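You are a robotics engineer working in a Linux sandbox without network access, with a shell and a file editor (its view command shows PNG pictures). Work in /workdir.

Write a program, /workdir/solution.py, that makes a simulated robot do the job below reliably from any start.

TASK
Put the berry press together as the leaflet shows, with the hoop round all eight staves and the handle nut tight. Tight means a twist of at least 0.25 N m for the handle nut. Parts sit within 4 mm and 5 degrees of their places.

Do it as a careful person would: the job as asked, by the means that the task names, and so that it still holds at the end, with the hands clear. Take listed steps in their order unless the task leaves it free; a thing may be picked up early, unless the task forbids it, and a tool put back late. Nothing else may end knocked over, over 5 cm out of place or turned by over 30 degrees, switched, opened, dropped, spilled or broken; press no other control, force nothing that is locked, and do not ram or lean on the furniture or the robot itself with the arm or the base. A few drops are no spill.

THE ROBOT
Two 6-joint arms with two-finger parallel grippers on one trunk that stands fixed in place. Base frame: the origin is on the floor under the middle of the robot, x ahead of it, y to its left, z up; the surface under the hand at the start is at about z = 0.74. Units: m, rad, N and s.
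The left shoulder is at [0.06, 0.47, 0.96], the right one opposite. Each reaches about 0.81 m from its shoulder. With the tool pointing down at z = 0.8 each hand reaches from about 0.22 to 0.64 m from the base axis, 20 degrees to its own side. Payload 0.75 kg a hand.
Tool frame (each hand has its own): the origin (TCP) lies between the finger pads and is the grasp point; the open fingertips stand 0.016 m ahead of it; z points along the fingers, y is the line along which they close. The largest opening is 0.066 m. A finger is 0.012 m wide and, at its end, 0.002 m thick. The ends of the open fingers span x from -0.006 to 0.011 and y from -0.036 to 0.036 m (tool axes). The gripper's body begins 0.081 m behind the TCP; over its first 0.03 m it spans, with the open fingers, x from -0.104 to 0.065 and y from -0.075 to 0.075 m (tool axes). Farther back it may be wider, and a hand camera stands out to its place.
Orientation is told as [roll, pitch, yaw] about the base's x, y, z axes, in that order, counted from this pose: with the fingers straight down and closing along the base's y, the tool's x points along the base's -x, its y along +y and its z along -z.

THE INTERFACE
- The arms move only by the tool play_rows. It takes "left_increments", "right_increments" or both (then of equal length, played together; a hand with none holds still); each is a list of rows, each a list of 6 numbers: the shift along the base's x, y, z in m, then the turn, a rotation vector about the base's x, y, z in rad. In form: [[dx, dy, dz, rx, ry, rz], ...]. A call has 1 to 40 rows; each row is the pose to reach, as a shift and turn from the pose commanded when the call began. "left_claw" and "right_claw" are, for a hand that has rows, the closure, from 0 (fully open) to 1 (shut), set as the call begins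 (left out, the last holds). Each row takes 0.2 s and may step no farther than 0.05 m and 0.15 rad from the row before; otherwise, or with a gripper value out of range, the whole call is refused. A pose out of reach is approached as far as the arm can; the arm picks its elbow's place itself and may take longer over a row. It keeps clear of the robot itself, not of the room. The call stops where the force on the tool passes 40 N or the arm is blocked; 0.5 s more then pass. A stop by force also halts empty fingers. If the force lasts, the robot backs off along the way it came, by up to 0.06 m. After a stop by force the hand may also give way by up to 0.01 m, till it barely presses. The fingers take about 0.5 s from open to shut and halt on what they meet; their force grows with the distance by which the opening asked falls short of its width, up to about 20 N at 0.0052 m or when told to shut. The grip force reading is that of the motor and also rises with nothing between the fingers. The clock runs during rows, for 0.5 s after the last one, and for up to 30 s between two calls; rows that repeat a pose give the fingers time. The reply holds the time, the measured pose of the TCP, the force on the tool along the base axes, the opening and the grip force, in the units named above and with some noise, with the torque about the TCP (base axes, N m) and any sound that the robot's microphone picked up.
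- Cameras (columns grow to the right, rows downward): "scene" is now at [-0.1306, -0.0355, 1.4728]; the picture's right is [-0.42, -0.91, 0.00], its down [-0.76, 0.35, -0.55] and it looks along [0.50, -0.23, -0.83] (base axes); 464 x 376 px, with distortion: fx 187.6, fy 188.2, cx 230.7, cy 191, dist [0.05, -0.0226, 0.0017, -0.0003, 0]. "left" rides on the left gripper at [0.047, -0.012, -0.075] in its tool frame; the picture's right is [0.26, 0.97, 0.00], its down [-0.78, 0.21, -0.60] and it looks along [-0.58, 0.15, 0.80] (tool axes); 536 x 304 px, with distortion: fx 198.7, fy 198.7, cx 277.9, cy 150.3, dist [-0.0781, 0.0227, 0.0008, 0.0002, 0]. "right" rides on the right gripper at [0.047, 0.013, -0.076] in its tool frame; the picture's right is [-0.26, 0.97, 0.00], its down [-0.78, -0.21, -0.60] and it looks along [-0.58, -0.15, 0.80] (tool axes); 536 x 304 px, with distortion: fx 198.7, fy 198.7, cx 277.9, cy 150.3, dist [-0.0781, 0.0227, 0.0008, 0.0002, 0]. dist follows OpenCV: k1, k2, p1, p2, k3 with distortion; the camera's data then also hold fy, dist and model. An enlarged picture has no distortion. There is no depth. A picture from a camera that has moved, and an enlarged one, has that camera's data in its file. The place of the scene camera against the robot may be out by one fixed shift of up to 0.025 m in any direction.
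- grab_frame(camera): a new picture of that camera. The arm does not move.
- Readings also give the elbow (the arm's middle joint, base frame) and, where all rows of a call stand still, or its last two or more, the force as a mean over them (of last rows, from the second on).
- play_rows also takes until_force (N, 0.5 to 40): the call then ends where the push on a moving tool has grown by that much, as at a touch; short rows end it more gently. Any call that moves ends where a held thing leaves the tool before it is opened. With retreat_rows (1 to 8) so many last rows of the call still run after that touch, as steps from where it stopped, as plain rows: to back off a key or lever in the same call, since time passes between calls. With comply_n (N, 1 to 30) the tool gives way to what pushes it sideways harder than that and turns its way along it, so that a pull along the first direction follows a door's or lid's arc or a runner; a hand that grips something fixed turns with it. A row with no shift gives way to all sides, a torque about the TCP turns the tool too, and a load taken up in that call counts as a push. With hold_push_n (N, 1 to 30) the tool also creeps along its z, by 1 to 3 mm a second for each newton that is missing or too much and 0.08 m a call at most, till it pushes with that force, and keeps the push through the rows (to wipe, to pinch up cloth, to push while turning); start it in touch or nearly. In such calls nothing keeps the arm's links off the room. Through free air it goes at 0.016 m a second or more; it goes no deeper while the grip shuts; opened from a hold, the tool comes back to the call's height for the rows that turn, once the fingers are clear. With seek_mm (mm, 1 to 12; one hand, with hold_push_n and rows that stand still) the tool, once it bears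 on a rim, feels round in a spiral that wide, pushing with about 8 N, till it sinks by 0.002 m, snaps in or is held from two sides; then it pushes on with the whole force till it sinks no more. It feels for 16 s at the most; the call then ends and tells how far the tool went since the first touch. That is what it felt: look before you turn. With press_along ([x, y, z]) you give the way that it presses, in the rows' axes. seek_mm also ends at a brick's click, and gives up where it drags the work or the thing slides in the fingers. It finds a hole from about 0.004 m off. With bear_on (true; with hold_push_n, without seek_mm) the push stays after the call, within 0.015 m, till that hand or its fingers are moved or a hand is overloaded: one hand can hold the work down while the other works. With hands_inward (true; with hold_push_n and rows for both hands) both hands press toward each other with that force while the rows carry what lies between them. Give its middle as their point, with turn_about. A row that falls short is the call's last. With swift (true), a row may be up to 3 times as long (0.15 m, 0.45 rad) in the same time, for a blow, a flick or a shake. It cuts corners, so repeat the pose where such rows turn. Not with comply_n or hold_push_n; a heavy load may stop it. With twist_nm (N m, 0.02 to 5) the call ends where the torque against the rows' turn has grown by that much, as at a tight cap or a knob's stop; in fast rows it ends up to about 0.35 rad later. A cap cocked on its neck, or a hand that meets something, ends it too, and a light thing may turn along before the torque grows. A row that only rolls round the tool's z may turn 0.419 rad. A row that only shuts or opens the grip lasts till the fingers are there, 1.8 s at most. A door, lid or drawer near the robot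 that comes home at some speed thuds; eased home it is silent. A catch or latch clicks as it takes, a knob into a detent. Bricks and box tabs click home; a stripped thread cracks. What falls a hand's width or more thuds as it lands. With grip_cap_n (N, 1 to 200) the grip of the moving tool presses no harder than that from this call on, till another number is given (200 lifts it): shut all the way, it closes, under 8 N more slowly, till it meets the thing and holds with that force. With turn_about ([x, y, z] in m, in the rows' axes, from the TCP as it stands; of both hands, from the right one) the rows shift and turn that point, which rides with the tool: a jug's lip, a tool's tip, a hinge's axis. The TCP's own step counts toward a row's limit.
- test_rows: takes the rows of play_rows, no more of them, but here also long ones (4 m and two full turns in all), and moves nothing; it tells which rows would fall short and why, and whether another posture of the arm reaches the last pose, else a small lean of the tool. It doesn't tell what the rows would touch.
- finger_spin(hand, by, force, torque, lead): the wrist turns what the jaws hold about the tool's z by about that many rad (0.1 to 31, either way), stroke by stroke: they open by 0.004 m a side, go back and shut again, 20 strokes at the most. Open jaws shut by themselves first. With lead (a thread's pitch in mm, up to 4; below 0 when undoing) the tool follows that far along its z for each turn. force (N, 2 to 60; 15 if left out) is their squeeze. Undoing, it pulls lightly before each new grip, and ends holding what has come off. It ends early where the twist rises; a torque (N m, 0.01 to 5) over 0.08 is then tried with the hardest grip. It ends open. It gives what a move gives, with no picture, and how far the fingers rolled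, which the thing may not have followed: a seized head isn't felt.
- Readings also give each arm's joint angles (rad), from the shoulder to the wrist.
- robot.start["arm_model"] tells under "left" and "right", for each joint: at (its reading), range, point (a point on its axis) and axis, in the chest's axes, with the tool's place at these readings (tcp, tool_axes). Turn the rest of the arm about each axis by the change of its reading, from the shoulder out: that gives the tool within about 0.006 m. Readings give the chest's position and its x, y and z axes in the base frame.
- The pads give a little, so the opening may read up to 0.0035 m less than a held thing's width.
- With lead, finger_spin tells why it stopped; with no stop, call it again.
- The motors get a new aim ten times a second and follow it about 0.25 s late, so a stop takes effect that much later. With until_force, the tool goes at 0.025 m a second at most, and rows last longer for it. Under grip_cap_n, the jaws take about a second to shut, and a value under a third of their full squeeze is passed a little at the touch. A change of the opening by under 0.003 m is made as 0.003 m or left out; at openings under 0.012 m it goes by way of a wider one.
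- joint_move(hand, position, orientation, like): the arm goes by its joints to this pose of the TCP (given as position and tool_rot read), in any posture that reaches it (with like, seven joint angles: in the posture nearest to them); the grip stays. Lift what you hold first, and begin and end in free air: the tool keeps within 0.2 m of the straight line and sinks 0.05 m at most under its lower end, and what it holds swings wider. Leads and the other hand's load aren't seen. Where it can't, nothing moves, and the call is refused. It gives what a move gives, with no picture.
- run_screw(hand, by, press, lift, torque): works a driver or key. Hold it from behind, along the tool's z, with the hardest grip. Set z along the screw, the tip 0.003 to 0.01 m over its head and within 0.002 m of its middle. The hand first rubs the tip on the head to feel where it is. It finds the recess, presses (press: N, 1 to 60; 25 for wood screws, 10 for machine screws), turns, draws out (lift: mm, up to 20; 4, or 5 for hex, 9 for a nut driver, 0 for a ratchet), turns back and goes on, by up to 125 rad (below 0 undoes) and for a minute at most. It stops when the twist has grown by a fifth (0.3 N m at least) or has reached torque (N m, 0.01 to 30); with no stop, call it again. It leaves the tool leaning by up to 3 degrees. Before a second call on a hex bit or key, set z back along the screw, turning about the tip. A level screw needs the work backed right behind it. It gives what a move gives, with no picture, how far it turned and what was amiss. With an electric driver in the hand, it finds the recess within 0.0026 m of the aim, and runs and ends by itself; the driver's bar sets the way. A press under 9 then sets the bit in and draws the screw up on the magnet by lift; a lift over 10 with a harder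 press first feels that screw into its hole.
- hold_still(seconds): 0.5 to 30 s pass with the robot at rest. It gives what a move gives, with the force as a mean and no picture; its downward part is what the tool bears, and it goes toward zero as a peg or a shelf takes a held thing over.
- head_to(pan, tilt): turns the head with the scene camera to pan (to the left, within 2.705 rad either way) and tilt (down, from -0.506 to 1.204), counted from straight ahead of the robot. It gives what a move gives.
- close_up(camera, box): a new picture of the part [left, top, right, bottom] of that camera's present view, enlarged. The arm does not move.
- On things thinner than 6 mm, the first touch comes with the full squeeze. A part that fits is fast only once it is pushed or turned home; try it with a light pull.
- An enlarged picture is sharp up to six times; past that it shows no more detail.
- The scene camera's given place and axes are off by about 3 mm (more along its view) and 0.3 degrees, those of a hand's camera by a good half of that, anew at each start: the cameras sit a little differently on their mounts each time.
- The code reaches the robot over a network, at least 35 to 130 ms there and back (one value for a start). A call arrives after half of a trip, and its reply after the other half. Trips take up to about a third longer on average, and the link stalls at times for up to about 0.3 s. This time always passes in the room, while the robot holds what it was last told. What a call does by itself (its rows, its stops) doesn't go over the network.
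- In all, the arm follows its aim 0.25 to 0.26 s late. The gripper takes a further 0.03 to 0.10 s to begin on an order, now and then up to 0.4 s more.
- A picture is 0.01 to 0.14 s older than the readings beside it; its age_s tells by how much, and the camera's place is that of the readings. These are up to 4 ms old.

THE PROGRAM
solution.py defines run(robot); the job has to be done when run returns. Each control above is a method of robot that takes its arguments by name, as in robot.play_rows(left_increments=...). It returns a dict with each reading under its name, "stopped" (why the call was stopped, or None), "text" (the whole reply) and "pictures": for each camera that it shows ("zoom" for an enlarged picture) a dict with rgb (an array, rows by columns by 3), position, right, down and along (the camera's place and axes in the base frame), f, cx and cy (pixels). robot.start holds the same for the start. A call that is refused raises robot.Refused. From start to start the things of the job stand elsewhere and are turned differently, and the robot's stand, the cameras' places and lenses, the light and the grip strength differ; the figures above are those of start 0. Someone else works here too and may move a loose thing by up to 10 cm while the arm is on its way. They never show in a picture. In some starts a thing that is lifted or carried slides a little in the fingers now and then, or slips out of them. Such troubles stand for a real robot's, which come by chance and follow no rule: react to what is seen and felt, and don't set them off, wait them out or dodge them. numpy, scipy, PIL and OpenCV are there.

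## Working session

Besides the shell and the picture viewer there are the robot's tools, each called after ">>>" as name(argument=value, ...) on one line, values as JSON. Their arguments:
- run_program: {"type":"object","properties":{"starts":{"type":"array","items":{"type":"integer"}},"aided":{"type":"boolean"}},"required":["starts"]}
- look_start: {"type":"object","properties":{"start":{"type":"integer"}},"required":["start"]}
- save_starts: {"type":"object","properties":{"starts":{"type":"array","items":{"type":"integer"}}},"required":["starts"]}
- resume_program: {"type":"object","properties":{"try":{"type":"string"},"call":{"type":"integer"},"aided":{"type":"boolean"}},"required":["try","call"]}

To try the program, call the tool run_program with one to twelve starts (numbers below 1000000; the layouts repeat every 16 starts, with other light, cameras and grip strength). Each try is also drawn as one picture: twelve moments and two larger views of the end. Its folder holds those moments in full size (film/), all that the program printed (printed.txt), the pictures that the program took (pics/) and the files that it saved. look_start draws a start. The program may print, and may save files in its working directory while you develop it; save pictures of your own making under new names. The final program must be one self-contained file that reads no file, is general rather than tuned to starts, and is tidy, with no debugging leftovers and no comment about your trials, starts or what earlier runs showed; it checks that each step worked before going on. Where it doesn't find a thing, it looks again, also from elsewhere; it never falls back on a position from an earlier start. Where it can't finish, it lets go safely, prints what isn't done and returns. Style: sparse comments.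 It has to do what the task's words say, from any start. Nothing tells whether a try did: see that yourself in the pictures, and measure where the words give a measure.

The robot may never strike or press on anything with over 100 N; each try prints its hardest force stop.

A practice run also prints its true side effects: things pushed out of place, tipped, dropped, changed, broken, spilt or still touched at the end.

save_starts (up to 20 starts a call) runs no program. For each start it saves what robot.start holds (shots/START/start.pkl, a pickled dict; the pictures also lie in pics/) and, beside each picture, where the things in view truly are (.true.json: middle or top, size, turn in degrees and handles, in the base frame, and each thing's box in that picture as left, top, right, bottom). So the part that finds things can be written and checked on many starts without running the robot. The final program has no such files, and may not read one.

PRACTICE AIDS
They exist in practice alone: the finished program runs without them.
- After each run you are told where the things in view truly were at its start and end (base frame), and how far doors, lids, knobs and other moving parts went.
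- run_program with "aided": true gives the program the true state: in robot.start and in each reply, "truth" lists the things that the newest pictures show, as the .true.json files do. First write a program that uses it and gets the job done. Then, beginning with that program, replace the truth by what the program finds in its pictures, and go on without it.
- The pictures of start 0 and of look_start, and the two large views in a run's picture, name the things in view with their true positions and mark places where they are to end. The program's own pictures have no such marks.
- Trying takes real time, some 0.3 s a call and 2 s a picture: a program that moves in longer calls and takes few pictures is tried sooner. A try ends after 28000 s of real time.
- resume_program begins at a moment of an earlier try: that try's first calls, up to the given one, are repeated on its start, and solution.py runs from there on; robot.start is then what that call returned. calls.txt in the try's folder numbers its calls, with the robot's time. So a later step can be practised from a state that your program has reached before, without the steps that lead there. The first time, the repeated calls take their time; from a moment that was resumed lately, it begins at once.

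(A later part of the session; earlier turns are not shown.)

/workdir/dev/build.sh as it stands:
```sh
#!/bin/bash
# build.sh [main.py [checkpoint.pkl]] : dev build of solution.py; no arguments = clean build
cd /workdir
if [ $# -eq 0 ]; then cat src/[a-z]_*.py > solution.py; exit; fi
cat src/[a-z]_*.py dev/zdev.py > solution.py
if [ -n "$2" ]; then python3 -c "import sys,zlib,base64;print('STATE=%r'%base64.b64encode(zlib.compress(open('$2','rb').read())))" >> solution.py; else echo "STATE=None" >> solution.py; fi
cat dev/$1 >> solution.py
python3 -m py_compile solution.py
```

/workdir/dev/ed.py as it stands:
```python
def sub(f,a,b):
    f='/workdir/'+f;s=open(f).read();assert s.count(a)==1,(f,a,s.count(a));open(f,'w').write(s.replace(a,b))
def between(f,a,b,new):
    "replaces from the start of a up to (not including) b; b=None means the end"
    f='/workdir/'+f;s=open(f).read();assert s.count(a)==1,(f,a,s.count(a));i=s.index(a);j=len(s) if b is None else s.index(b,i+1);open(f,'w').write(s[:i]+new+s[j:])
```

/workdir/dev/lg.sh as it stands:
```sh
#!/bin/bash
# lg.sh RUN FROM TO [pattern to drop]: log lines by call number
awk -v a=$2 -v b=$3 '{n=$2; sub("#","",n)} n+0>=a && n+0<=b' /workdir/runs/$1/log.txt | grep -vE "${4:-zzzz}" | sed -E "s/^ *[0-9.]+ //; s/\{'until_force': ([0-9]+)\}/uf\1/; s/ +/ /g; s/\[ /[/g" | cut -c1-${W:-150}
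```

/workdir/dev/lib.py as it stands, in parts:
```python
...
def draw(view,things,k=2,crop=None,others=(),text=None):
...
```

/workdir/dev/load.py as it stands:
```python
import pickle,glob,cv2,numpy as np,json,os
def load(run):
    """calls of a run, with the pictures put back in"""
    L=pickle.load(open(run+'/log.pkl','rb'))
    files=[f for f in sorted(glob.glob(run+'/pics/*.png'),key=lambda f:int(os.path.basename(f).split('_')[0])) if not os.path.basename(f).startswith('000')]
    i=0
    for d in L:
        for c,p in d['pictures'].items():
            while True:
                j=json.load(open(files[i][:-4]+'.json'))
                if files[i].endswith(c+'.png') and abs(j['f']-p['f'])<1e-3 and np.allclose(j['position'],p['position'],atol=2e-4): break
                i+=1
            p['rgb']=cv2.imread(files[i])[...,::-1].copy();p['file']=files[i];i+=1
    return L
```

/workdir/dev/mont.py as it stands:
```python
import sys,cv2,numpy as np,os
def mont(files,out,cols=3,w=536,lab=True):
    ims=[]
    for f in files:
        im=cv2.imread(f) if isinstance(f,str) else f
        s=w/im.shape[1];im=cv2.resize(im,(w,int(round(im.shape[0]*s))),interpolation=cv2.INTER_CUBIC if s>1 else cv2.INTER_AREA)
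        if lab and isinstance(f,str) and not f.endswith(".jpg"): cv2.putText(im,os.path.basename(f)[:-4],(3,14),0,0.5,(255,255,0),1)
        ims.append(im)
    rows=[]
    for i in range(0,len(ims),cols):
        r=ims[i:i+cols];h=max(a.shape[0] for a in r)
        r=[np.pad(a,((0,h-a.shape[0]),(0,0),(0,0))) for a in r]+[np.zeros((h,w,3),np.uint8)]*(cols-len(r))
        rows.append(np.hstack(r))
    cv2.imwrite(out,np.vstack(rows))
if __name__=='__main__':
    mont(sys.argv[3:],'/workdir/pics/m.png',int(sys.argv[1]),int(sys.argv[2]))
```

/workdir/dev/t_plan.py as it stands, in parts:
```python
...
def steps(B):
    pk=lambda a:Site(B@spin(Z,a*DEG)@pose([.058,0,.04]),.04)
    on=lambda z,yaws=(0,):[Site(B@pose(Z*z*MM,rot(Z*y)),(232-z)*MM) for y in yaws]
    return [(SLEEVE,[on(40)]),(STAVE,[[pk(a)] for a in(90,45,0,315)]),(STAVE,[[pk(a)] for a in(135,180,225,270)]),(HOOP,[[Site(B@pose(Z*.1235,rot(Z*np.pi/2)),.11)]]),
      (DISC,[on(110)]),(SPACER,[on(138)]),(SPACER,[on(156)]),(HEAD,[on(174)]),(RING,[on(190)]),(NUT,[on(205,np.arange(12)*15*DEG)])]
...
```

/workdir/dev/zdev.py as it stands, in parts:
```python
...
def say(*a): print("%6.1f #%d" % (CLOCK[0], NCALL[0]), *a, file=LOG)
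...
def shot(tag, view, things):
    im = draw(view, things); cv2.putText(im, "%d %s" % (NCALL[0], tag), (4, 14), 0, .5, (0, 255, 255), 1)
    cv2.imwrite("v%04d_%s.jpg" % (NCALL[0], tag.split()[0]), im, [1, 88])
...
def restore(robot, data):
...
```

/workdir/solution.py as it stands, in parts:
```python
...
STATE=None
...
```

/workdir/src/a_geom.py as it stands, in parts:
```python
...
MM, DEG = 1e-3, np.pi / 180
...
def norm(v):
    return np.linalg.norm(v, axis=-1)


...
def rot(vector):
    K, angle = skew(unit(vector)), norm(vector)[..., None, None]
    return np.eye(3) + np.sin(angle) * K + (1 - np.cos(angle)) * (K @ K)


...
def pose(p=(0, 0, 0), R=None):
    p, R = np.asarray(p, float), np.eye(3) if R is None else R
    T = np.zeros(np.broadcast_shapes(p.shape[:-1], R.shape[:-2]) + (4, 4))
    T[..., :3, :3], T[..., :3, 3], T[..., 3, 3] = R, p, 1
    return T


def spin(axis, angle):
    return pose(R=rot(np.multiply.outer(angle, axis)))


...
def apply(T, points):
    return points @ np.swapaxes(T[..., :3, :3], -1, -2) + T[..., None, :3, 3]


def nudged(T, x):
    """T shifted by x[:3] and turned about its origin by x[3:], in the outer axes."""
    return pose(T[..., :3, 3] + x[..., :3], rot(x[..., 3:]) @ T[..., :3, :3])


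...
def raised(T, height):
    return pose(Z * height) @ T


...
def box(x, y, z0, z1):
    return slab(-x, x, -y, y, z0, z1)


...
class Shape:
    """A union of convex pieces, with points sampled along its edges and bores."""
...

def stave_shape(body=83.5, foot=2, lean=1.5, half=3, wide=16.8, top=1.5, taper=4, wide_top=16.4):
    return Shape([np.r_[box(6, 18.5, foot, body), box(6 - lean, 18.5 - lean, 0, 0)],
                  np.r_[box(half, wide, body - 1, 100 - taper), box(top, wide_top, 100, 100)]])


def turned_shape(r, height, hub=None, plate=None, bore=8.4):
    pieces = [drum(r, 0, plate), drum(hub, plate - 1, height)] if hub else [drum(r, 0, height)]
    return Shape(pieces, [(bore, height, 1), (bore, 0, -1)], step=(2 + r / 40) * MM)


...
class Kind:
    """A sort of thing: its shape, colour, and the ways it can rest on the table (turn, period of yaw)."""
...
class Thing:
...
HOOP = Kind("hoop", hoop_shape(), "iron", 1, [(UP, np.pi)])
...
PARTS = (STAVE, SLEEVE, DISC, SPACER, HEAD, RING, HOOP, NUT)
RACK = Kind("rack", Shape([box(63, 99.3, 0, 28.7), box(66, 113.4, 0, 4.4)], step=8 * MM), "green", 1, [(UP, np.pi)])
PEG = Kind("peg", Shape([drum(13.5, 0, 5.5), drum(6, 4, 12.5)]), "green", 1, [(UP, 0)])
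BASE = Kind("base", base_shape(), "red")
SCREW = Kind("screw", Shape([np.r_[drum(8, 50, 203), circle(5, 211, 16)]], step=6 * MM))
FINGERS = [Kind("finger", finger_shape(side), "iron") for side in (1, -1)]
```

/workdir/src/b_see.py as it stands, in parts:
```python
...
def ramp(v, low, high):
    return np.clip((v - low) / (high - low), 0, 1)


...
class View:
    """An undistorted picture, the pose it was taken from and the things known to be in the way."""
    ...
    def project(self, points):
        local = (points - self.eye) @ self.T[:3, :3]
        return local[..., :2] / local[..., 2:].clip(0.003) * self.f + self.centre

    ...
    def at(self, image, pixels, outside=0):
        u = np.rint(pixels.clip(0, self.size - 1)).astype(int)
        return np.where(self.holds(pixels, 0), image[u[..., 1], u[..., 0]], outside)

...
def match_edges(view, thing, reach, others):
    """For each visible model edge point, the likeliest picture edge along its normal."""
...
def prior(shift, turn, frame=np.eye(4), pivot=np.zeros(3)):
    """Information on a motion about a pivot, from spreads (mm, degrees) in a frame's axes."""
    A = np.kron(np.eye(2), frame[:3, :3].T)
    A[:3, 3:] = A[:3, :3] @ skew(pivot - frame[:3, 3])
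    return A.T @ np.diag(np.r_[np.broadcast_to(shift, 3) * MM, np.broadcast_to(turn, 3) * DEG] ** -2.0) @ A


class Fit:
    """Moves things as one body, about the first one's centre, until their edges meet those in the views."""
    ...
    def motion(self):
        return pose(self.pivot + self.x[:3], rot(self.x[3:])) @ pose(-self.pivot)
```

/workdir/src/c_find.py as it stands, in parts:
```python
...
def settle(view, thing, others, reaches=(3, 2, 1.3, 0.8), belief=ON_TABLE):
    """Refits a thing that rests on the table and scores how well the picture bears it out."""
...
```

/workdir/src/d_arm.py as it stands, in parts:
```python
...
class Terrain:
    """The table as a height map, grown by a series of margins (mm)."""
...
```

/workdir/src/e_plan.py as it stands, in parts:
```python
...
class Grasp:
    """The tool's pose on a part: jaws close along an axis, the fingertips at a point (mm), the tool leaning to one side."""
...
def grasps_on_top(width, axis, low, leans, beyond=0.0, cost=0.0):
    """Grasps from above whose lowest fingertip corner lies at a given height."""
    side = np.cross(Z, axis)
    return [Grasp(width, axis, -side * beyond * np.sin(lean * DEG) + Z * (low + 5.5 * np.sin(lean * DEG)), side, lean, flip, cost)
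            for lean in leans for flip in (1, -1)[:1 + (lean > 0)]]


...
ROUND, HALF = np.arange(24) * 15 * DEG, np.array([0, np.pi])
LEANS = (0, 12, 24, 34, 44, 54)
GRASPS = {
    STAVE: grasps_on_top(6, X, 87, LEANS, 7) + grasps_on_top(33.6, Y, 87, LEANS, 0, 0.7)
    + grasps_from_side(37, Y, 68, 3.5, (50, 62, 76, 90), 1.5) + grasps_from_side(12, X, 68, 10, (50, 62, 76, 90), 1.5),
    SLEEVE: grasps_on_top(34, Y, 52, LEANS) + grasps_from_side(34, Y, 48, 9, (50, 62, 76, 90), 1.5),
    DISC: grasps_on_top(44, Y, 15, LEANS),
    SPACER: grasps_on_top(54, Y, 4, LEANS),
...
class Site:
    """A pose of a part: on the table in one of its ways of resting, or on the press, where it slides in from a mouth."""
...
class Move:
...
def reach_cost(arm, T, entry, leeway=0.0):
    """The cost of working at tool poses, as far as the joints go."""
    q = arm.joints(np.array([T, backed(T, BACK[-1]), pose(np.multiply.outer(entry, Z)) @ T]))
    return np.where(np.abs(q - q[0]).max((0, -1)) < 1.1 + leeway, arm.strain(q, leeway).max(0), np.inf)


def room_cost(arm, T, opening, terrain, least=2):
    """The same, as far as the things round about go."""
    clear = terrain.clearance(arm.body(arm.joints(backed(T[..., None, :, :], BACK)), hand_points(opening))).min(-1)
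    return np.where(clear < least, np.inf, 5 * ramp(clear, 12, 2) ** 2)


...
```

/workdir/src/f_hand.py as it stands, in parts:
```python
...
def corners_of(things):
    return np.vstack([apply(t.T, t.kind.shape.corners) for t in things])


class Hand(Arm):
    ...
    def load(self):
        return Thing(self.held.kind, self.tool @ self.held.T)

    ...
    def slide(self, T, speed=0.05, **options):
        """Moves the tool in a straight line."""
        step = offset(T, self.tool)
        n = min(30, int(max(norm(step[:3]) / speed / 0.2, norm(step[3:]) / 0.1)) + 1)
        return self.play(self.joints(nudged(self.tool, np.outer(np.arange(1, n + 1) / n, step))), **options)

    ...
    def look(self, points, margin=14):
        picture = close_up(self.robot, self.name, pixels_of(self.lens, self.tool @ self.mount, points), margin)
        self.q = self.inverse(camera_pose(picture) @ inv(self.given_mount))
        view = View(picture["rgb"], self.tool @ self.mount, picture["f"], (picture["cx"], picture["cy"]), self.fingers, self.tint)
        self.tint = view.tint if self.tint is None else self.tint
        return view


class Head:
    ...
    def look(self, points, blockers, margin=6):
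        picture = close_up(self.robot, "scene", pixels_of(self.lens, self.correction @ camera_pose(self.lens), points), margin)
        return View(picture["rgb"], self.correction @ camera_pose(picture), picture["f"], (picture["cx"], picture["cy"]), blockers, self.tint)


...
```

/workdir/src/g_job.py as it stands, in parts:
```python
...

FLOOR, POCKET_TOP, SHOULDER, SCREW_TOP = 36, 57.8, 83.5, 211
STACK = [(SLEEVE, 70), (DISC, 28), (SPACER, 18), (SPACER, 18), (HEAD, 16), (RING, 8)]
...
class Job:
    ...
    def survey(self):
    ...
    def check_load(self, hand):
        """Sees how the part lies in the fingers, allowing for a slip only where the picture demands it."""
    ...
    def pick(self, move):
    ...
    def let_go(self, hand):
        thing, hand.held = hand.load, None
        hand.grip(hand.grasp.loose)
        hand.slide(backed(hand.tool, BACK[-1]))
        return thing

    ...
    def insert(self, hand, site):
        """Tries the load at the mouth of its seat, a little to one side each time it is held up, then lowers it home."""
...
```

```bash
cd /workdir/runs; dev=../dev; $dev/lg.sh 013_start7 252 300 "refit" | tail -n +12 | head -36; ls 013_start7 | grep -E "v02[67]" | tr '\n' ' '; python3 ../dev/mont.py 3 536 013_start5/v0402_refit.jpg 013_start5/v0417_load.jpg $(ls 013_start5/film/* | tail -1) $(ls 013_start7/v02[678]*_{load,press}.jpg | head -6)
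```

```text
#262 load sup 0.78 seen 75 [2.4 2.4 -3.6] [0.8 1.3 1.4] truth [-9.5 2.6 4.1]
#263 play r 20 err [2.7 2.3 21.5] [0.6 -1.5 -0.5] q 2.02 0.62 F [-1.5 -0.1 4.1] gap 5.2 
#264 load sup 0.72 seen 139 [0.7 -1. -0.5] [0.3 0.1 -0.6] truth [-8.4 2.4 4.1]
#265 play r 4 err [-3.9 0. -4.1] [0.3 0.4 0.4] q 2.07 0.53 F [0. 2. 4.4] gap 5.2 
#266 press sup 0.90 seen 53 [0.1 0.1 0.1] [0. -0. -0.]
#267 load sup 0.82 seen 75 [0.1 -0.4 -0.5] [0.2 0.1 -0.2] truth [-8.8 2.5 5.4]
#268 play r 1 err [0.1 0.5 -0.8] [-0.3 0. 0.3] q 2.06 0.53 F [-6.6 -3.5 2.4] gap 5.2 
#269 play r 7 uf6 err [2. -0.4 15.8] [-0. -0.5 -0.1] q 2.07 0.52 F [0.2 0.6 0.7] gap 5.2 STOP
#270 play r 7 uf6 err [2.1 -0.6 15.9] [-0.3 0. 0. ] q 2.06 0.53 F [0.4 0.3 -2.4] gap 4.8 STOP
#270 feel left 15.9 [2.1 -1.2 15.9]
#271 play r 1 err [-2.7 -2.5 -0.7] [-0.4 0.6 -0.1] q 2.06 0.55 F [6.8 5. -3.8] gap 4.8 
#272 load sup 0.73 seen 83 [0.4 1. -0.8] [-0.2 0.1 0.4] truth [-8.3 2.2 5.6]
#273 play r 1 err [-1.3 -1.1 -0.1] [0.4 0.2 -0.2] q 2.08 0.53 F [0.2 -1.1 2.7] gap 4.8 
#274 play r 1 err [0.1 0.1 -0.4] [-0.1 0. 0.2] q 2.07 0.53 F [-5.6 -5. 1.2] gap 4.8 
#275 play r 7 uf6 err [1.6 1.8 16.2] [0.1 -0.5 0.4] q 2.07 0.52 F [-0.8 -0.9 0.5] gap 4.8 STOP
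#276 play r 7 uf6 err [1.1 1.4 16.5] [0. 0. -0.] q 2.06 0.54 F [-1. -1.1 -0.7] gap 4.8 STOP
#276 feel left 16.5 [1.1 1.5 16.5]
#277 play r 1 err [-3. -0.9 -2.4] [-0.6 0.7 -0.5] q 2.06 0.56 F [-0.8 1. -6.2] gap 4.8 
#278 load sup 0.82 seen 70 [0.8 1.4 -4.6] [-0.2 0.2 0.6] truth [-11.2 2.5 8. ]
#279 play r 1 err [-0.4 1. 3.1] [0.1 -0. 0.1] q 2.05 0.53 F [-7.6 -3.5 6.1] gap 5.2 
#280 play r 1 err [2.1 1.6 3.5] [0.4 -0.8 0.4] q 2.05 0.52 F [-3.3 -0.9 9.7] gap 5.2 
#281 play r 1 err [2.5 1. 3.5] [0.3 -0.6 0.5] q 2.05 0.52 F [-1.9 1.2 10.1] gap 5.2 
#282 play r 1 err [1.7 -0.1 3.2] [0.3 -0.4 -0. ] q 2.05 0.52 F [0.3 -2.1 13. ] gap 4.8 
#283 play r 1 err [0.7 -0.3 3. ] [0.3 -0.2 -0.6] q 2.05 0.53 F [-3.8 -3.6 16.7] gap 4.8 
#284 play r 9 uf6 err [2.1 2.3 19.4] [0.5 -0.9 -0.2] q 2.05 0.52 F [2.1 1.3 0.7] gap 5.2 STOP
#285 play r 9 uf6 err [2.4 2. 19.4] [0.2 -1.1 -0. ] q 2.05 0.52 F [-0.2 -1.5 1.7] gap 5.2 STOP
#285 feel left 19.4 [4. 2.3 19.2]
#286 play r 1 err [-0.5 -0. -1.1] [-0.1 0.3 0.2] q 2.05 0.54 F [6.7 5.3 -2.4] gap 4.8 
#287 load sup 0.82 seen 58 [7.7 -0.9 -5.5] [0.2 6.9 -0.4] truth [-12.5 2.6 7.5]
#288 play r 1 err [-0.3 -2.8 0.5] [0.3 0.3 -0.7] q 2.14 0.50 F [5.9 4.6 -0.4] gap 5.2 
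#289 play r 1 err [0.1 -1.9 0.7] [-0.1 -0.3 0. ] q 2.14 0.49 F [-3.9 -5.7 4.1] gap 5.2 
#290 play r 1 err [0.7 -0.3 0.6] [-0.3 -0.1 0. ] q 2.14 0.50 F [-7.5 -7.6 2.3] gap 5.2 
#291 play r 1 err [0.9 0. 0.5] [0.1 0. -0.4] q 2.13 0.50 F [1.4 -1.1 4. ] gap 5.2 
#292 play r 1 err [0.9 0.8 0.1] [0.1 -0.1 0.2] q 2.14 0.49 F [1.7 0.7 2.6] gap 5.2 
#293 play r 7 uf6 err [1.3 0.6 16.6] [-0. -0.4 0.5] q 2.14 0.49 F [-0.7 -0.4 -0.1] gap 5.2 STOP
#294 play r 7 uf6 err [1.7 -2. 16.8] [-0.4 -0.1 0.7] q 2.14 0.49 F [-0.4 0.3 -0.5] gap 5.2 STOP
v0262_load.jpg v0264_load.jpg v0266_press.jpg v0267_load.jpg v0272_load.jpg v0278_load.jpg 
```

View /workdir/pics/m.png

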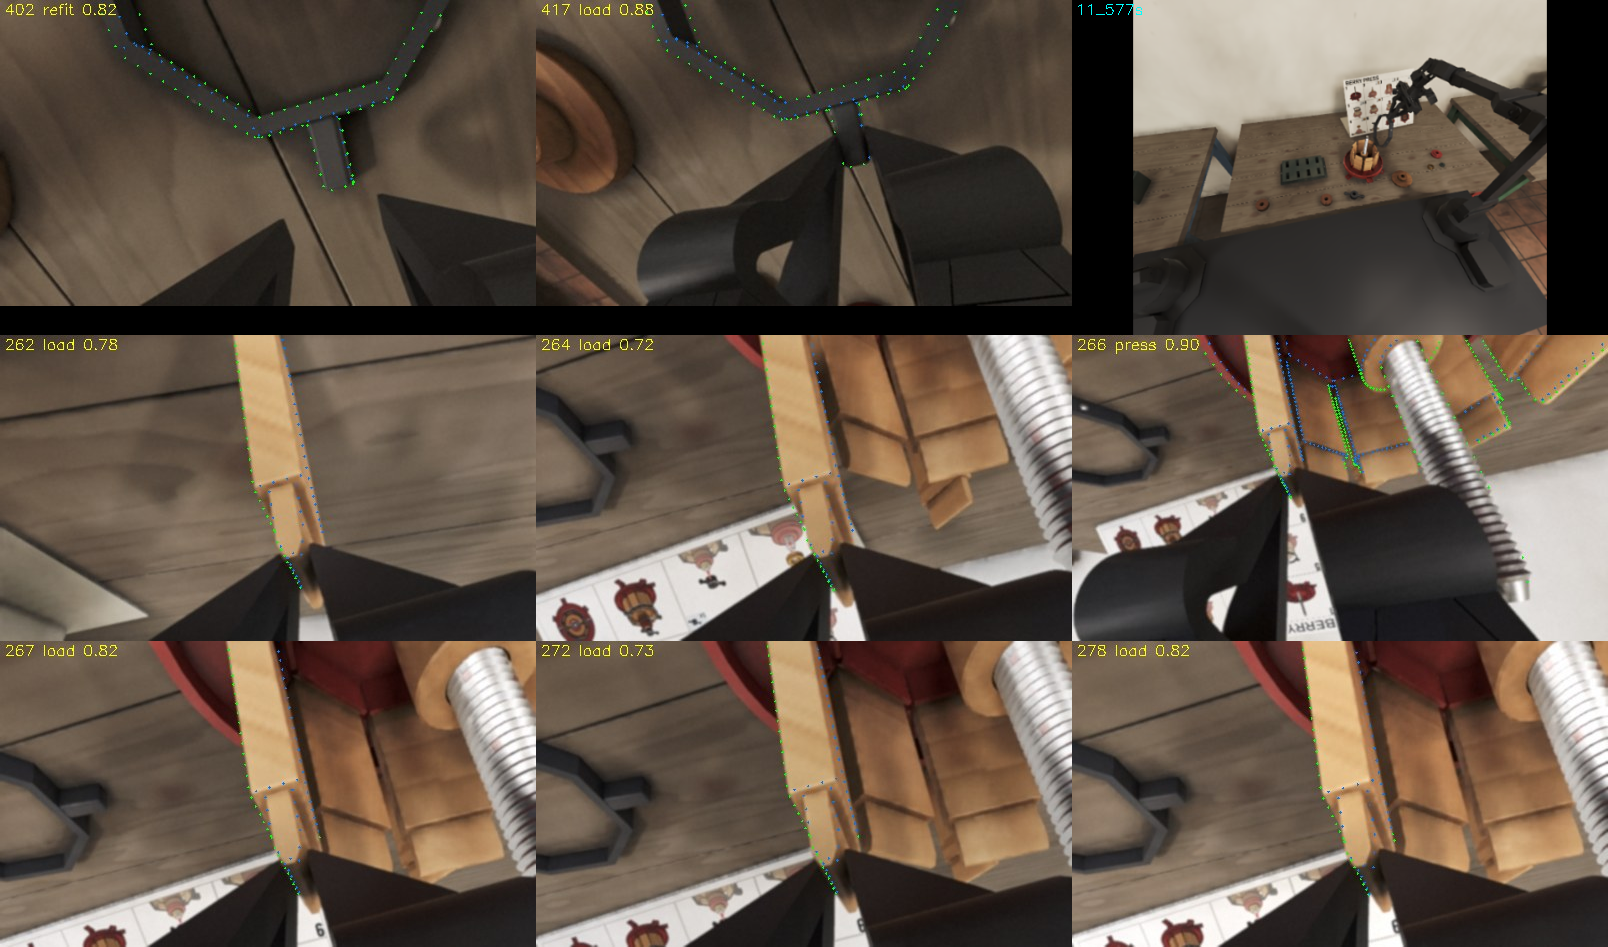

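```bash
cd /workdir; python3 - <<'E'
import json,glob
d=json.load(open(glob.glob('shots/5/pics/*scene.true.json')[0]))
for t in (d if isinstance(d,list) else d['things']):
    if any(k in json.dumps(t) for k in('hoop','nut','disc')): print(t)
E
dev/lg.sh 013_start7 252 262 "play"; cd runs;  python3 ../dev/mont.py 2 700 $(ls 013_start7/v02[56]*_refit.jpg)
```

```text
{'name': 'oak pressing disc', 'centre': [0.332, -0.416, 0.754], 'size': [0.096, 0.096, 0.028], 'yaw': 88.0, 'tilt': 0, 'foot_top_z': [0.74, 0.768], 'box': [279, 159, 301, 179]}
{'name': 'iron hoop', 'centre': [0.535, -0.415, 0.748], 'size': [0.192, 0.136, 0.016], 'yaw': 80.0, 'tilt': 0, 'foot_top_z': [0.74, 0.756], 'box': [254, 125, 292, 149]}
{'name': 'handle nut', 'centre': [0.287, -0.165, 0.752], 'size': [0.094, 0.034, 0.024], 'yaw': 66.0, 'tilt': 0, 'foot_top_z': [0.74, 0.764], 'box': [227, 185, 250, 196]}
#252 CHECKPOINT stave
#252 PICK stave right at [615.9 -73.6 790. ] rest 0 w 6 tilt 34>34 to [445.3 -245.5 776. ] real 507
#255 refit stave [614. -71.4 790. ] score 0.79 shown 0.79 [-1.9 2.2] rise 0.7 yaw 1.0
#258 refit stave [610.7 -71.7 790. ] score 0.71 shown 0.81 [-3.2 -0.4] rise 2.5 yaw -1.1
#259 feel left 0.1 [0.2 0.5 0.2]
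#262 load sup 0.78 seen 75 [2.4 2.4 -3.6] [0.8 1.3 1.4] truth [-9.5 2.6 4.1]
```

View /workdir/pics/m.png

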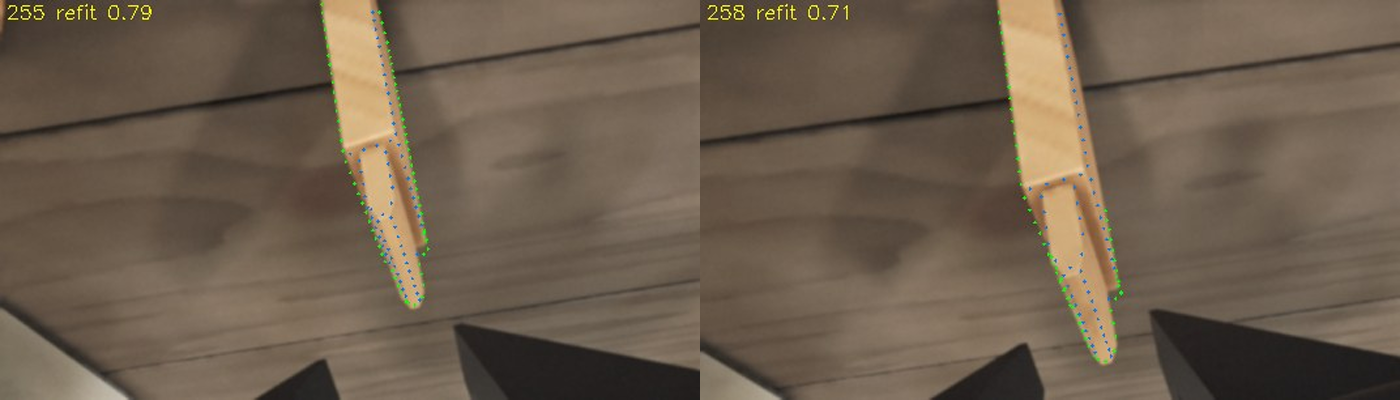

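```bash
cd /workdir; ls runs/013_start7/pics | sed -n '100,104p'; cat runs/013_start7/calls.txt | sed -n '253,259p' | cut -c1-120; grep -h "PICK stave" runs/013_start{5,7}/log.txt | grep "w 34" | cut -c1-60; python3 - <<'E'
import json,glob
d=json.load(open(glob.glob('shots/5/pics/*scene.true.json')[0]))
print([t for t in (d if isinstance(d,list) else d['things']) if 'stave' in t['name']][0])
E
```

```text
163_zoom.png
166_zoom.json
166_zoom.png
174_zoom.json
174_zoom.png
253 372.8 s play_rows
254 373.8 s play_rows
255 373.8 s close_up
256 375.2 s play_rows
257 376.0 s play_rows
258 376.0 s close_up
259 377.6 s play_rows
 345.2 #235 PICK stave right at [547.2   6.4 790. ] rest 0 w
 336.6 #224 PICK stave right at [ 617.3 -259.1  790. ] rest 
{'name': 'basket stave', 'centre': [0.341, 0.052, 0.79], 'size': [0.012, 0.037, 0.1], 'yaw': -178.0, 'tilt': 0, 'foot_top_z': [0.74, 0.84], 'box': [174, 179, 189, 196]}
```

```bash
cd /workdir; ls runs/013_start7/v02[234]*refit.jpg runs/013_start5/v02[345]*{refit,load}.jpg| tr '\n' ' '; ls runs/013_start7/pics | grep png | tr '\n' ' ' | cut -c500-1100
```

```text
runs/013_start5/v0241_refit.jpg runs/013_start5/v0245_refit.jpg runs/013_start5/v0250_load.jpg runs/013_start5/v0252_load.jpg runs/013_start5/v0255_load.jpg runs/013_start7/v0227_refit.jpg runs/013_start7/v0230_refit.jpg 4_zoom.png 108_zoom.png 111_zoom.png 113_zoom.png 114_zoom.png 131_zoom.png 135_zoom.png 139_zoom.png 142_zoom.png 144_zoom.png 145_zoom.png 163_zoom.png 166_zoom.png 174_zoom.png 177_zoom.png 179_zoom.png 180_zoom.png 196_zoom.png 200_zoom.png 205_zoom.png 208_zoom.png 210_zoom.png 211_zoom.png 228_zoom.png 231_zoom.png 241_zoom.png 243_zoom.png 245_zoom.png 246_zoom.png 260_zoom.png 263_zoom.png 270_zoom.png 273_zoom.png 275_zoom.png 276_zoom.png 289_zoom.png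 293_zoom.png 297_zoom.png 299_zoom.png 301_zoom.png 302_zoom.png 307_zoom.png 314_zoom.png 323_zoom.png 332_zoom.png 333_zoom.png 340_z
```

```bash
cd /workdir; export OMP_NUM_THREADS=1 OPENBLAS_NUM_THREADS=1; cat >> dev/lib.py <<'E'
import json
KK={k.name:k for k in PARTS+(RACK,PEG,BASE,SCREW)}
def runviews(run):
    "call -> (View, record) for the hand views of a run"
    d='/workdir/runs/'+run;J=[(json.load(open(f)),f[:-4]+'png') for f in sorted(glob.glob(d+'/pics/*_zoom.json'),key=lambda f:int(f.split('/')[-1].split('_')[0]))];out={};k=0
    for v in pickle.load(open(d+'/views.pkl','rb')):
        while abs(J[k][0]['f']-v['f'])+abs(J[k][0]['cx']-v['centre'][0])+abs(J[k][0]['cy']-v['centre'][1])>.3: k+=1
        v['file']=J[k][1];k+=1;out[v['call']]=v
    return out
def viewof(v):
    fingers=[Thing(kind,v['tool']@pose(Y*side*v['gap']/2)) for kind,side in zip(FINGERS,(1,-1))]
    return View(cv2.imread(v['file'])[...,::-1],v['T'],v['f'],v['centre'],fingers,v['tint'])
def thingsof(v): return [Thing(KK[n],T,r) for n,T,r in v['things']]
E
cat > dev/t3.py <<'E'
from lib import *
V=runviews('013_start7');W=runviews('013_start5');ims=[]
for v,p in ((V[230],(.617,-.259,.79)),(W[245],(.547,.006,.79)),(V[258],(.616,-.074,.79)),(V[227],(.617,-.259,.79))):
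    w=viewof(v);t=min(thingsof(v),key=lambda t:norm(t.centre-p));t=settle(w,t,[],(3,2,1.3,.8));t.T=raised(t.T,t.rise)
    u=w.project(apply(t.T,np.array([0,0,.088]))[0]);k=3
    for things in ([],[t]):
        im=draw(w,things,k);im=np.pad(im,((300,300),(300,300),(0,0)));c=(u*k).astype(int)+300;ims.append(im[c[1]-260:c[1]+260,c[0]-200:c[0]+200])
mont(ims,'/workdir/pics/m.png',4,400)
E
python3 dev/t3.py
```

```text
(no output)
```

View /workdir/pics/m.png

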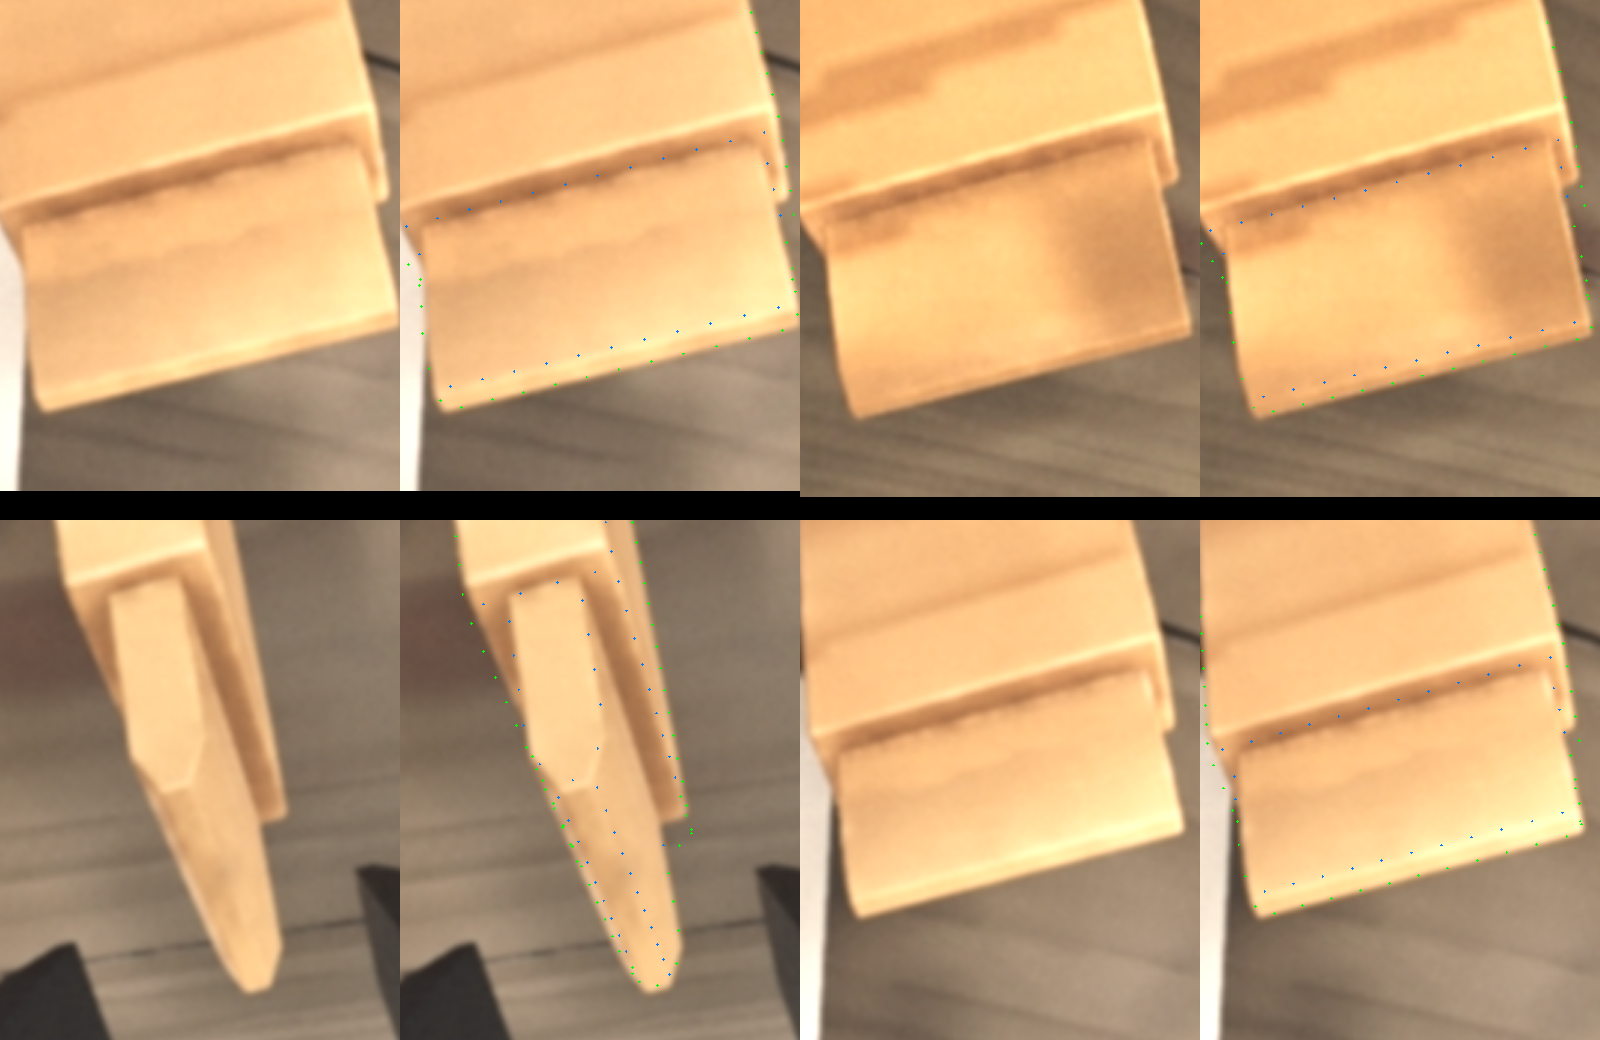

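```bash
cd /workdir; export OMP_NUM_THREADS=1 OPENBLAS_NUM_THREADS=1; cat > dev/shapefit.py <<'E'
from lib import *
import re
def samples(runs,name,tags=('refit',)):
    out=[]
    for run in runs:
        V=runviews(run);at=None
        for l in open('/workdir/runs/%s/log.txt'%run):
            m=re.search(r'PICK (.*) (left|right) at \[([^\]]*)\]',l)
            if m: at=(m.group(1),np.array(m.group(3).split(),float)*MM)
            m=re.search(r'#(\d+) +(refit|load) ',l)
            if m and at and at[0]==name and int(m.group(1)) in V and m.group(2) in tags:
                v=V.pop(int(m.group(1)));w=viewof(v);th=thingsof(v)
                if m.group(2)=='load': out.append((w,v['tool']@v['held'][1],th))
                else:
                    t=min(th,key=lambda t:norm(t.centre-at[1]));out.append((w,t.T,[o for o in th if o is not t]))
    return out
def quality(kind,S,keep=False):
    tot=[]
    for i,(w,T,others) in enumerate(S):
        others=[o for o in others if norm(o.centre-T[:3,3])<.15]
        f=Fit([w],[Thing(kind,T)],prior(2.5,[.4,.4,4]),(3,1.5,.8,.6) if keep else (1.5,.8,.6),others=others);T=f.motion@T
        if keep: S[i]=(w,T,others)
        m=match_edges(w,Thing(kind,T),1*MM,others)
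        if m: tot.append((ramp(m[3],.05,.3)*np.exp(-.5*(m[2]/(.3*MM))**2)).mean())
    return np.mean(tot)
def tune(make,colour,p,steps,S,rounds=3):
    p=dict(p)
    for r in range(rounds):
        best=quality(Kind('x',make(**p),colour),S,True);best=quality(Kind('x',make(**p),colour),S)
        for k,st in steps.items():
            st=st/(1+r)
            for sg in (1,-1):
                moved=False
                while True:
                    q=dict(p);q[k]+=sg*st;v=quality(Kind('x',make(**q),colour),S)
                    if v<=best+5e-4: break
                    best,p,moved=v,q,True
                if moved: break
        print(round(best,3),{k:round(v,2) for k,v in p.items()},flush=True)
if __name__=='__main__':
    S=samples(['013_start7','013_start5','012_start3'],'stave');print(len(S))
    tune(stave_shape,'wood',dict(body=80,foot=2,lean=1.5,half=3,wide=16.5,top=1.5,taper=4,wide_top=16.4),dict(body=.8,half=.2,wide=.3,top=.3,taper=.8,wide_top=.3,foot=1,lean=.5),S[::2]+S[1::6])
E
time python3 dev/shapefit.py
```

```text
48
0.724 {'body': 80, 'foot': 2, 'lean': 0.5, 'half': 3, 'wide': 16.5, 'top': 1.2, 'taper': 4, 'wide_top': 16.4}
0.726 {'body': 80, 'foot': 2, 'lean': 0.5, 'half': 3, 'wide': 16.5, 'top': 1.2, 'taper': 4, 'wide_top': 16.4}
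0.726 {'body': 79.73, 'foot': 2, 'lean': 0.5, 'half': 3, 'wide': 16.5, 'top': 1.2, 'taper': 4, 'wide_top': 16.4}
real	0m18.058s
user	0m17.733s
sys	0m0.179s
```

```bash
cd /workdir; python3 - <<'E'
import sys;sys.path.insert(0,'dev')
from ed import *
between('src/a_geom.py','def stave_shape','def turned_shape','''def stave_shape():
    return Shape([box(6, 18.5, 0, 80), np.r_[box(3, 16.5, 79, 96), box(1.2, 16.5, 100, 100)]])


''')
sub('src/g_job.py','57.8, 83.5, 211','57.8, 80, 211')
sub('src/e_plan.py','grasps_on_top(6, X, 87, LEANS, 7) + grasps_on_top(33.6, Y, 87, LEANS, 0, 0.7)','grasps_on_top(6, X, 84, LEANS, 7) + grasps_on_top(33, Y, 85, LEANS, 0, 0.7)')
E
cat > dev/m3.py <<'E'
@guarded
def run(robot):
    job = restore(robot, STATE); h = job.hands[1]
    def wall(angles, r, w, low, leans=(0, 12)):
        out = []
        for a in angles:
            ax = rot(Z * a * DEG) @ X
            for sg in (1, -1):
                out += [Grasp(w, ax, ax * r + Z * (low + 5.5 * np.sin(l * DEG)), sg * np.cross(Z, ax), l, f) for l in leans for f in (1, -1)]
        return out
    def hooptruth():
        robot.grab_frame(camera="scene"); return [(t["centre"], t.get("tilt"), t["foot_top_z"]) for t in TRUTH[0] if "hoop" in t["name"]]
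    variants = [("flat14", wall((45, 90, 135), 65, 6, 2, (0,))), ("corner14", wall((22.5, 67.5, 112.5, 157.5), 69.5, 8, 2, (0,))), ("corner8", wall((22.5, 67.5, 112.5, 157.5), 69.5, 8, 8, (0,))),
                ("lug50", [Grasp(12, Y, (74, 0, 7), X, 50, f) for f in (1, -1)])]
    for name, gs in variants:
      try:
        GRASPS[HOOP] = gs; t = [t for t in job.loose if t.kind is HOOP][0]; te = Terrain([o for o in job.things if o is not t]); src = Site(t.T, 0, t)
        opts = []
        for g in gs:
            for turn in spin(Z, HALF):
                T = (t.T @ turn @ g.T)[None]; opts.append(((reach_cost(h, T, np.array([.03])) + room_cost(h, T, g.wide, te))[0], g, turn))
        c, g, turn = min(opts, key=lambda o: o[0]); say("VARIANT", name, c, hooptruth())
        job.pick(Move(h, g, src, turn, src, turn)); T0_ = h.tool
        say("  T", hooptruth()); h.slide(raised(h.tool, .04)); r = robot.hold_still(seconds=3); say("  T", hooptruth(), r["right_contact_force"], r["right_torque"], r["right_finger_gap"])
        v = job.head.look(corners_of([h.load]), [], 20); shot("scene", v, [h.load])
        for k in (1, -1, 1, -1): h.slide(nudged(h.tool, np.r_[0, 0, .03 * k, 0, 0, 0]), .15)
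        say("  T", hooptruth()); job.check_load(h)
      except Trouble as e: say("TROUBLE", e)
      if h.held:
        h.slide(raised(T0_, -.03), .025); job.let_go(h); job.loose.append(t)
      job.survey()
E
dev/build.sh m3.py runs/013_start5/ck0399.pkl
```

```text
(no output)
```

>>> resume_program(try="013_start5", call=399, aided=true)

```text
start 5: the program ran to its end; ended at 698 s after 176 calls; force stops 0; side effects: none; picture: runs/014_start5/film.png
truly, at the start (base frame, m): screw sleeve middle [0.363, 0.148, 0.775], turned 88.0 degrees; oak pressing disc middle [0.332, -0.416, 0.754], turned 88.0 degrees; spacer block middle [0.29, -0.038, 0.749], turned 175.0 degrees; spacer block middle [0.321, 0.24, 0.749], turned -127.0 degrees; thrust head middle [0.448, -0.663, 0.748], turned 172.0 degrees; brass ring middle [0.374, -0.59, 0.744], turned -76.0 degrees; basket stave middle [0.341, 0.052, 0.79], turned -178.0 degrees; basket stave middle [0.449, 0.231, 0.79], turned 46.0 degrees; basket stave middle [0.605, 0.205, 0.79], turned -102.0 degrees; basket stave middle [0.424, -0.107, 0.79], turned 162.0 degrees; basket stave middle [0.37, -0.035, 0.79], turned -113.0 degrees; basket stave middle [0.565, 0.01, 0.79], turned -129.0 degrees; basket stave middle [0.564, -0.165, 0.79], turned -72.0 degrees; basket stave middle [0.555, -0.211, 0.79], turned 93.0 degrees; iron hoop middle [0.535, -0.415, 0.748], turned 80.0 degrees; handle nut middle [0.287, -0.165, 0.752], turned 66.0 degrees
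truly, at the end (base frame, m): screw sleeve middle [0.446, -0.249, 0.811], turned 133.0 degrees; oak pressing disc middle [0.332, -0.416, 0.754], turned 88.0 degrees; spacer block middle [0.29, -0.038, 0.749], turned 175.0 degrees; spacer block middle [0.321, 0.24, 0.749], turned -127.0 degrees; thrust head middle [0.448, -0.663, 0.748], turned 172.0 degrees; brass ring middle [0.374, -0.59, 0.744], turned -76.0 degrees; basket stave middle [0.486, -0.291, 0.826], turned 135.0 degrees; basket stave middle [0.445, -0.308, 0.826], turned 90.0 degrees; basket stave middle [0.404, -0.209, 0.826], turned 135.0 degrees; basket stave middle [0.503, -0.25, 0.826], turned 180.0 degrees; basket stave middle [0.445, -0.192, 0.826], turned -90.0 degrees; basket stave middle [0.387, -0.25, 0.826], turned -180.0 degrees; basket stave middle [0.486, -0.209, 0.826], turned 45.0 degrees; basket stave middle [0.404, -0.291, 0.826], turned 45.0 degrees; iron hoop middle [0.533, -0.424, 0.748], turned 79.0 degrees; handle nut middle [0.287, -0.165, 0.752], turned 66.0 degrees
```

```bash
cd /workdir; W=190 dev/lg.sh 014_start5 399 999 "play|refit|feel|PICK"; grep -E "play r 3 " runs/014_start5/log.txt | grep -oE "gap [0-9.]+" | tr '\n' ' '; cd runs; python3 ../dev/mont.py 4 400 014_start5/v*_scene.jpg $(ls 014_start5/v*_load.jpg | sed -n '2~2p')
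```

```text
#400 VARIANT flat14 0.0 [([0.535, -0.415, 0.748], 0, [0.74, 0.756])]
#419 load sup 0.79 seen 62 [1.5 -0.3 0.3] [0.1 1.2 -0.2] truth [-3.3 1. 2.3]
#420 T [([0.53, -0.416, 0.768], 2, [0.758, 0.779])]
#423 T [([0.533, -0.415, 0.808], 2, [0.798, 0.819])] [1.9, 0.5, -9.2] [0.01, 0.25, -0.06] 0.0059
#429 T [([0.531, -0.416, 0.813], 1, [0.803, 0.823])]
#430 load sup 0.82 seen 62 [0.1 0.1 0.2] [0. 0.1 -0.1] truth [-2.9 0.5 2.5]
#450 VARIANT corner14 0.0 [([0.529, -0.416, 0.748], 0, [0.74, 0.756])]
#465 load sup 0.83 seen 81 [-0. -0.7 0.9] [0.2 0.1 0.1] truth [-3.1 0.7 2.3]
#466 T [([0.523, -0.414, 0.766], 2, [0.755, 0.777])]
#469 T [([0.525, -0.414, 0.807], 1, [0.797, 0.817])] [3.3, 0.3, -9.5] [-0.27, -0.17, 0.01] 0.0094
#475 T [([0.525, -0.414, 0.812], 1, [0.802, 0.822])]
#476 load sup 0.85 seen 83 [0. -0.1 0.2] [-0.1 0.1 -0. ] truth [-2.5 0.5 1.4]
#496 VARIANT corner8 0.0 [([0.526, -0.413, 0.748], 0, [0.74, 0.756])]
#507 load sup 0.62 seen 95 [-0.5 -0.1 -0.1] [0. -0.1 0.2] truth [-4.6 2.6 10.6]
#508 T [([0.526, -0.414, 0.76], 8, [0.737, 0.783])]
#511 T [([0.529, -0.419, 0.781], 23, [0.728, 0.835])] [2.2, 0.0, -9.1] [-0.19, -0.12, 0.03] 0.0109
#517 T [([0.538, -0.425, 0.748], 0, [0.74, 0.756])]
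#517 TROUBLE the part slipped out of the fingers
#533 found hoop [518.1 -428.9 748. ] rest 0 score 0.81
#534 VARIANT lug50 0.0 [([0.538, -0.425, 0.748], 0, [0.74, 0.756])]
#545 load sup 0.80 seen 94 [8.1 -0.1 4.1] [0.1 6.1 -0.2] truth [-3.4 -0. 1.8]
#546 T [([0.533, -0.425, 0.759], 7, [0.739, 0.779])]
#549 T [([0.532, -0.43, 0.781], 20, [0.739, 0.823])] [6.2, -2.7, -10.1] [-0.29, -0.17, -0.12] 0.0117
#555 T [([0.538, -0.433, 0.786], 24, [0.74, 0.832])]
#556 load sup 0.82 seen 228 [23.7 0.5 7.8] [-0.3 17.2 0.1] truth [-3.3 0.3 1.6]
#575 END real 952
gap 5.9 gap 13.7 gap 9.4 gap 16.0 gap 9.0 gap 11.7 gap 19.9 
```

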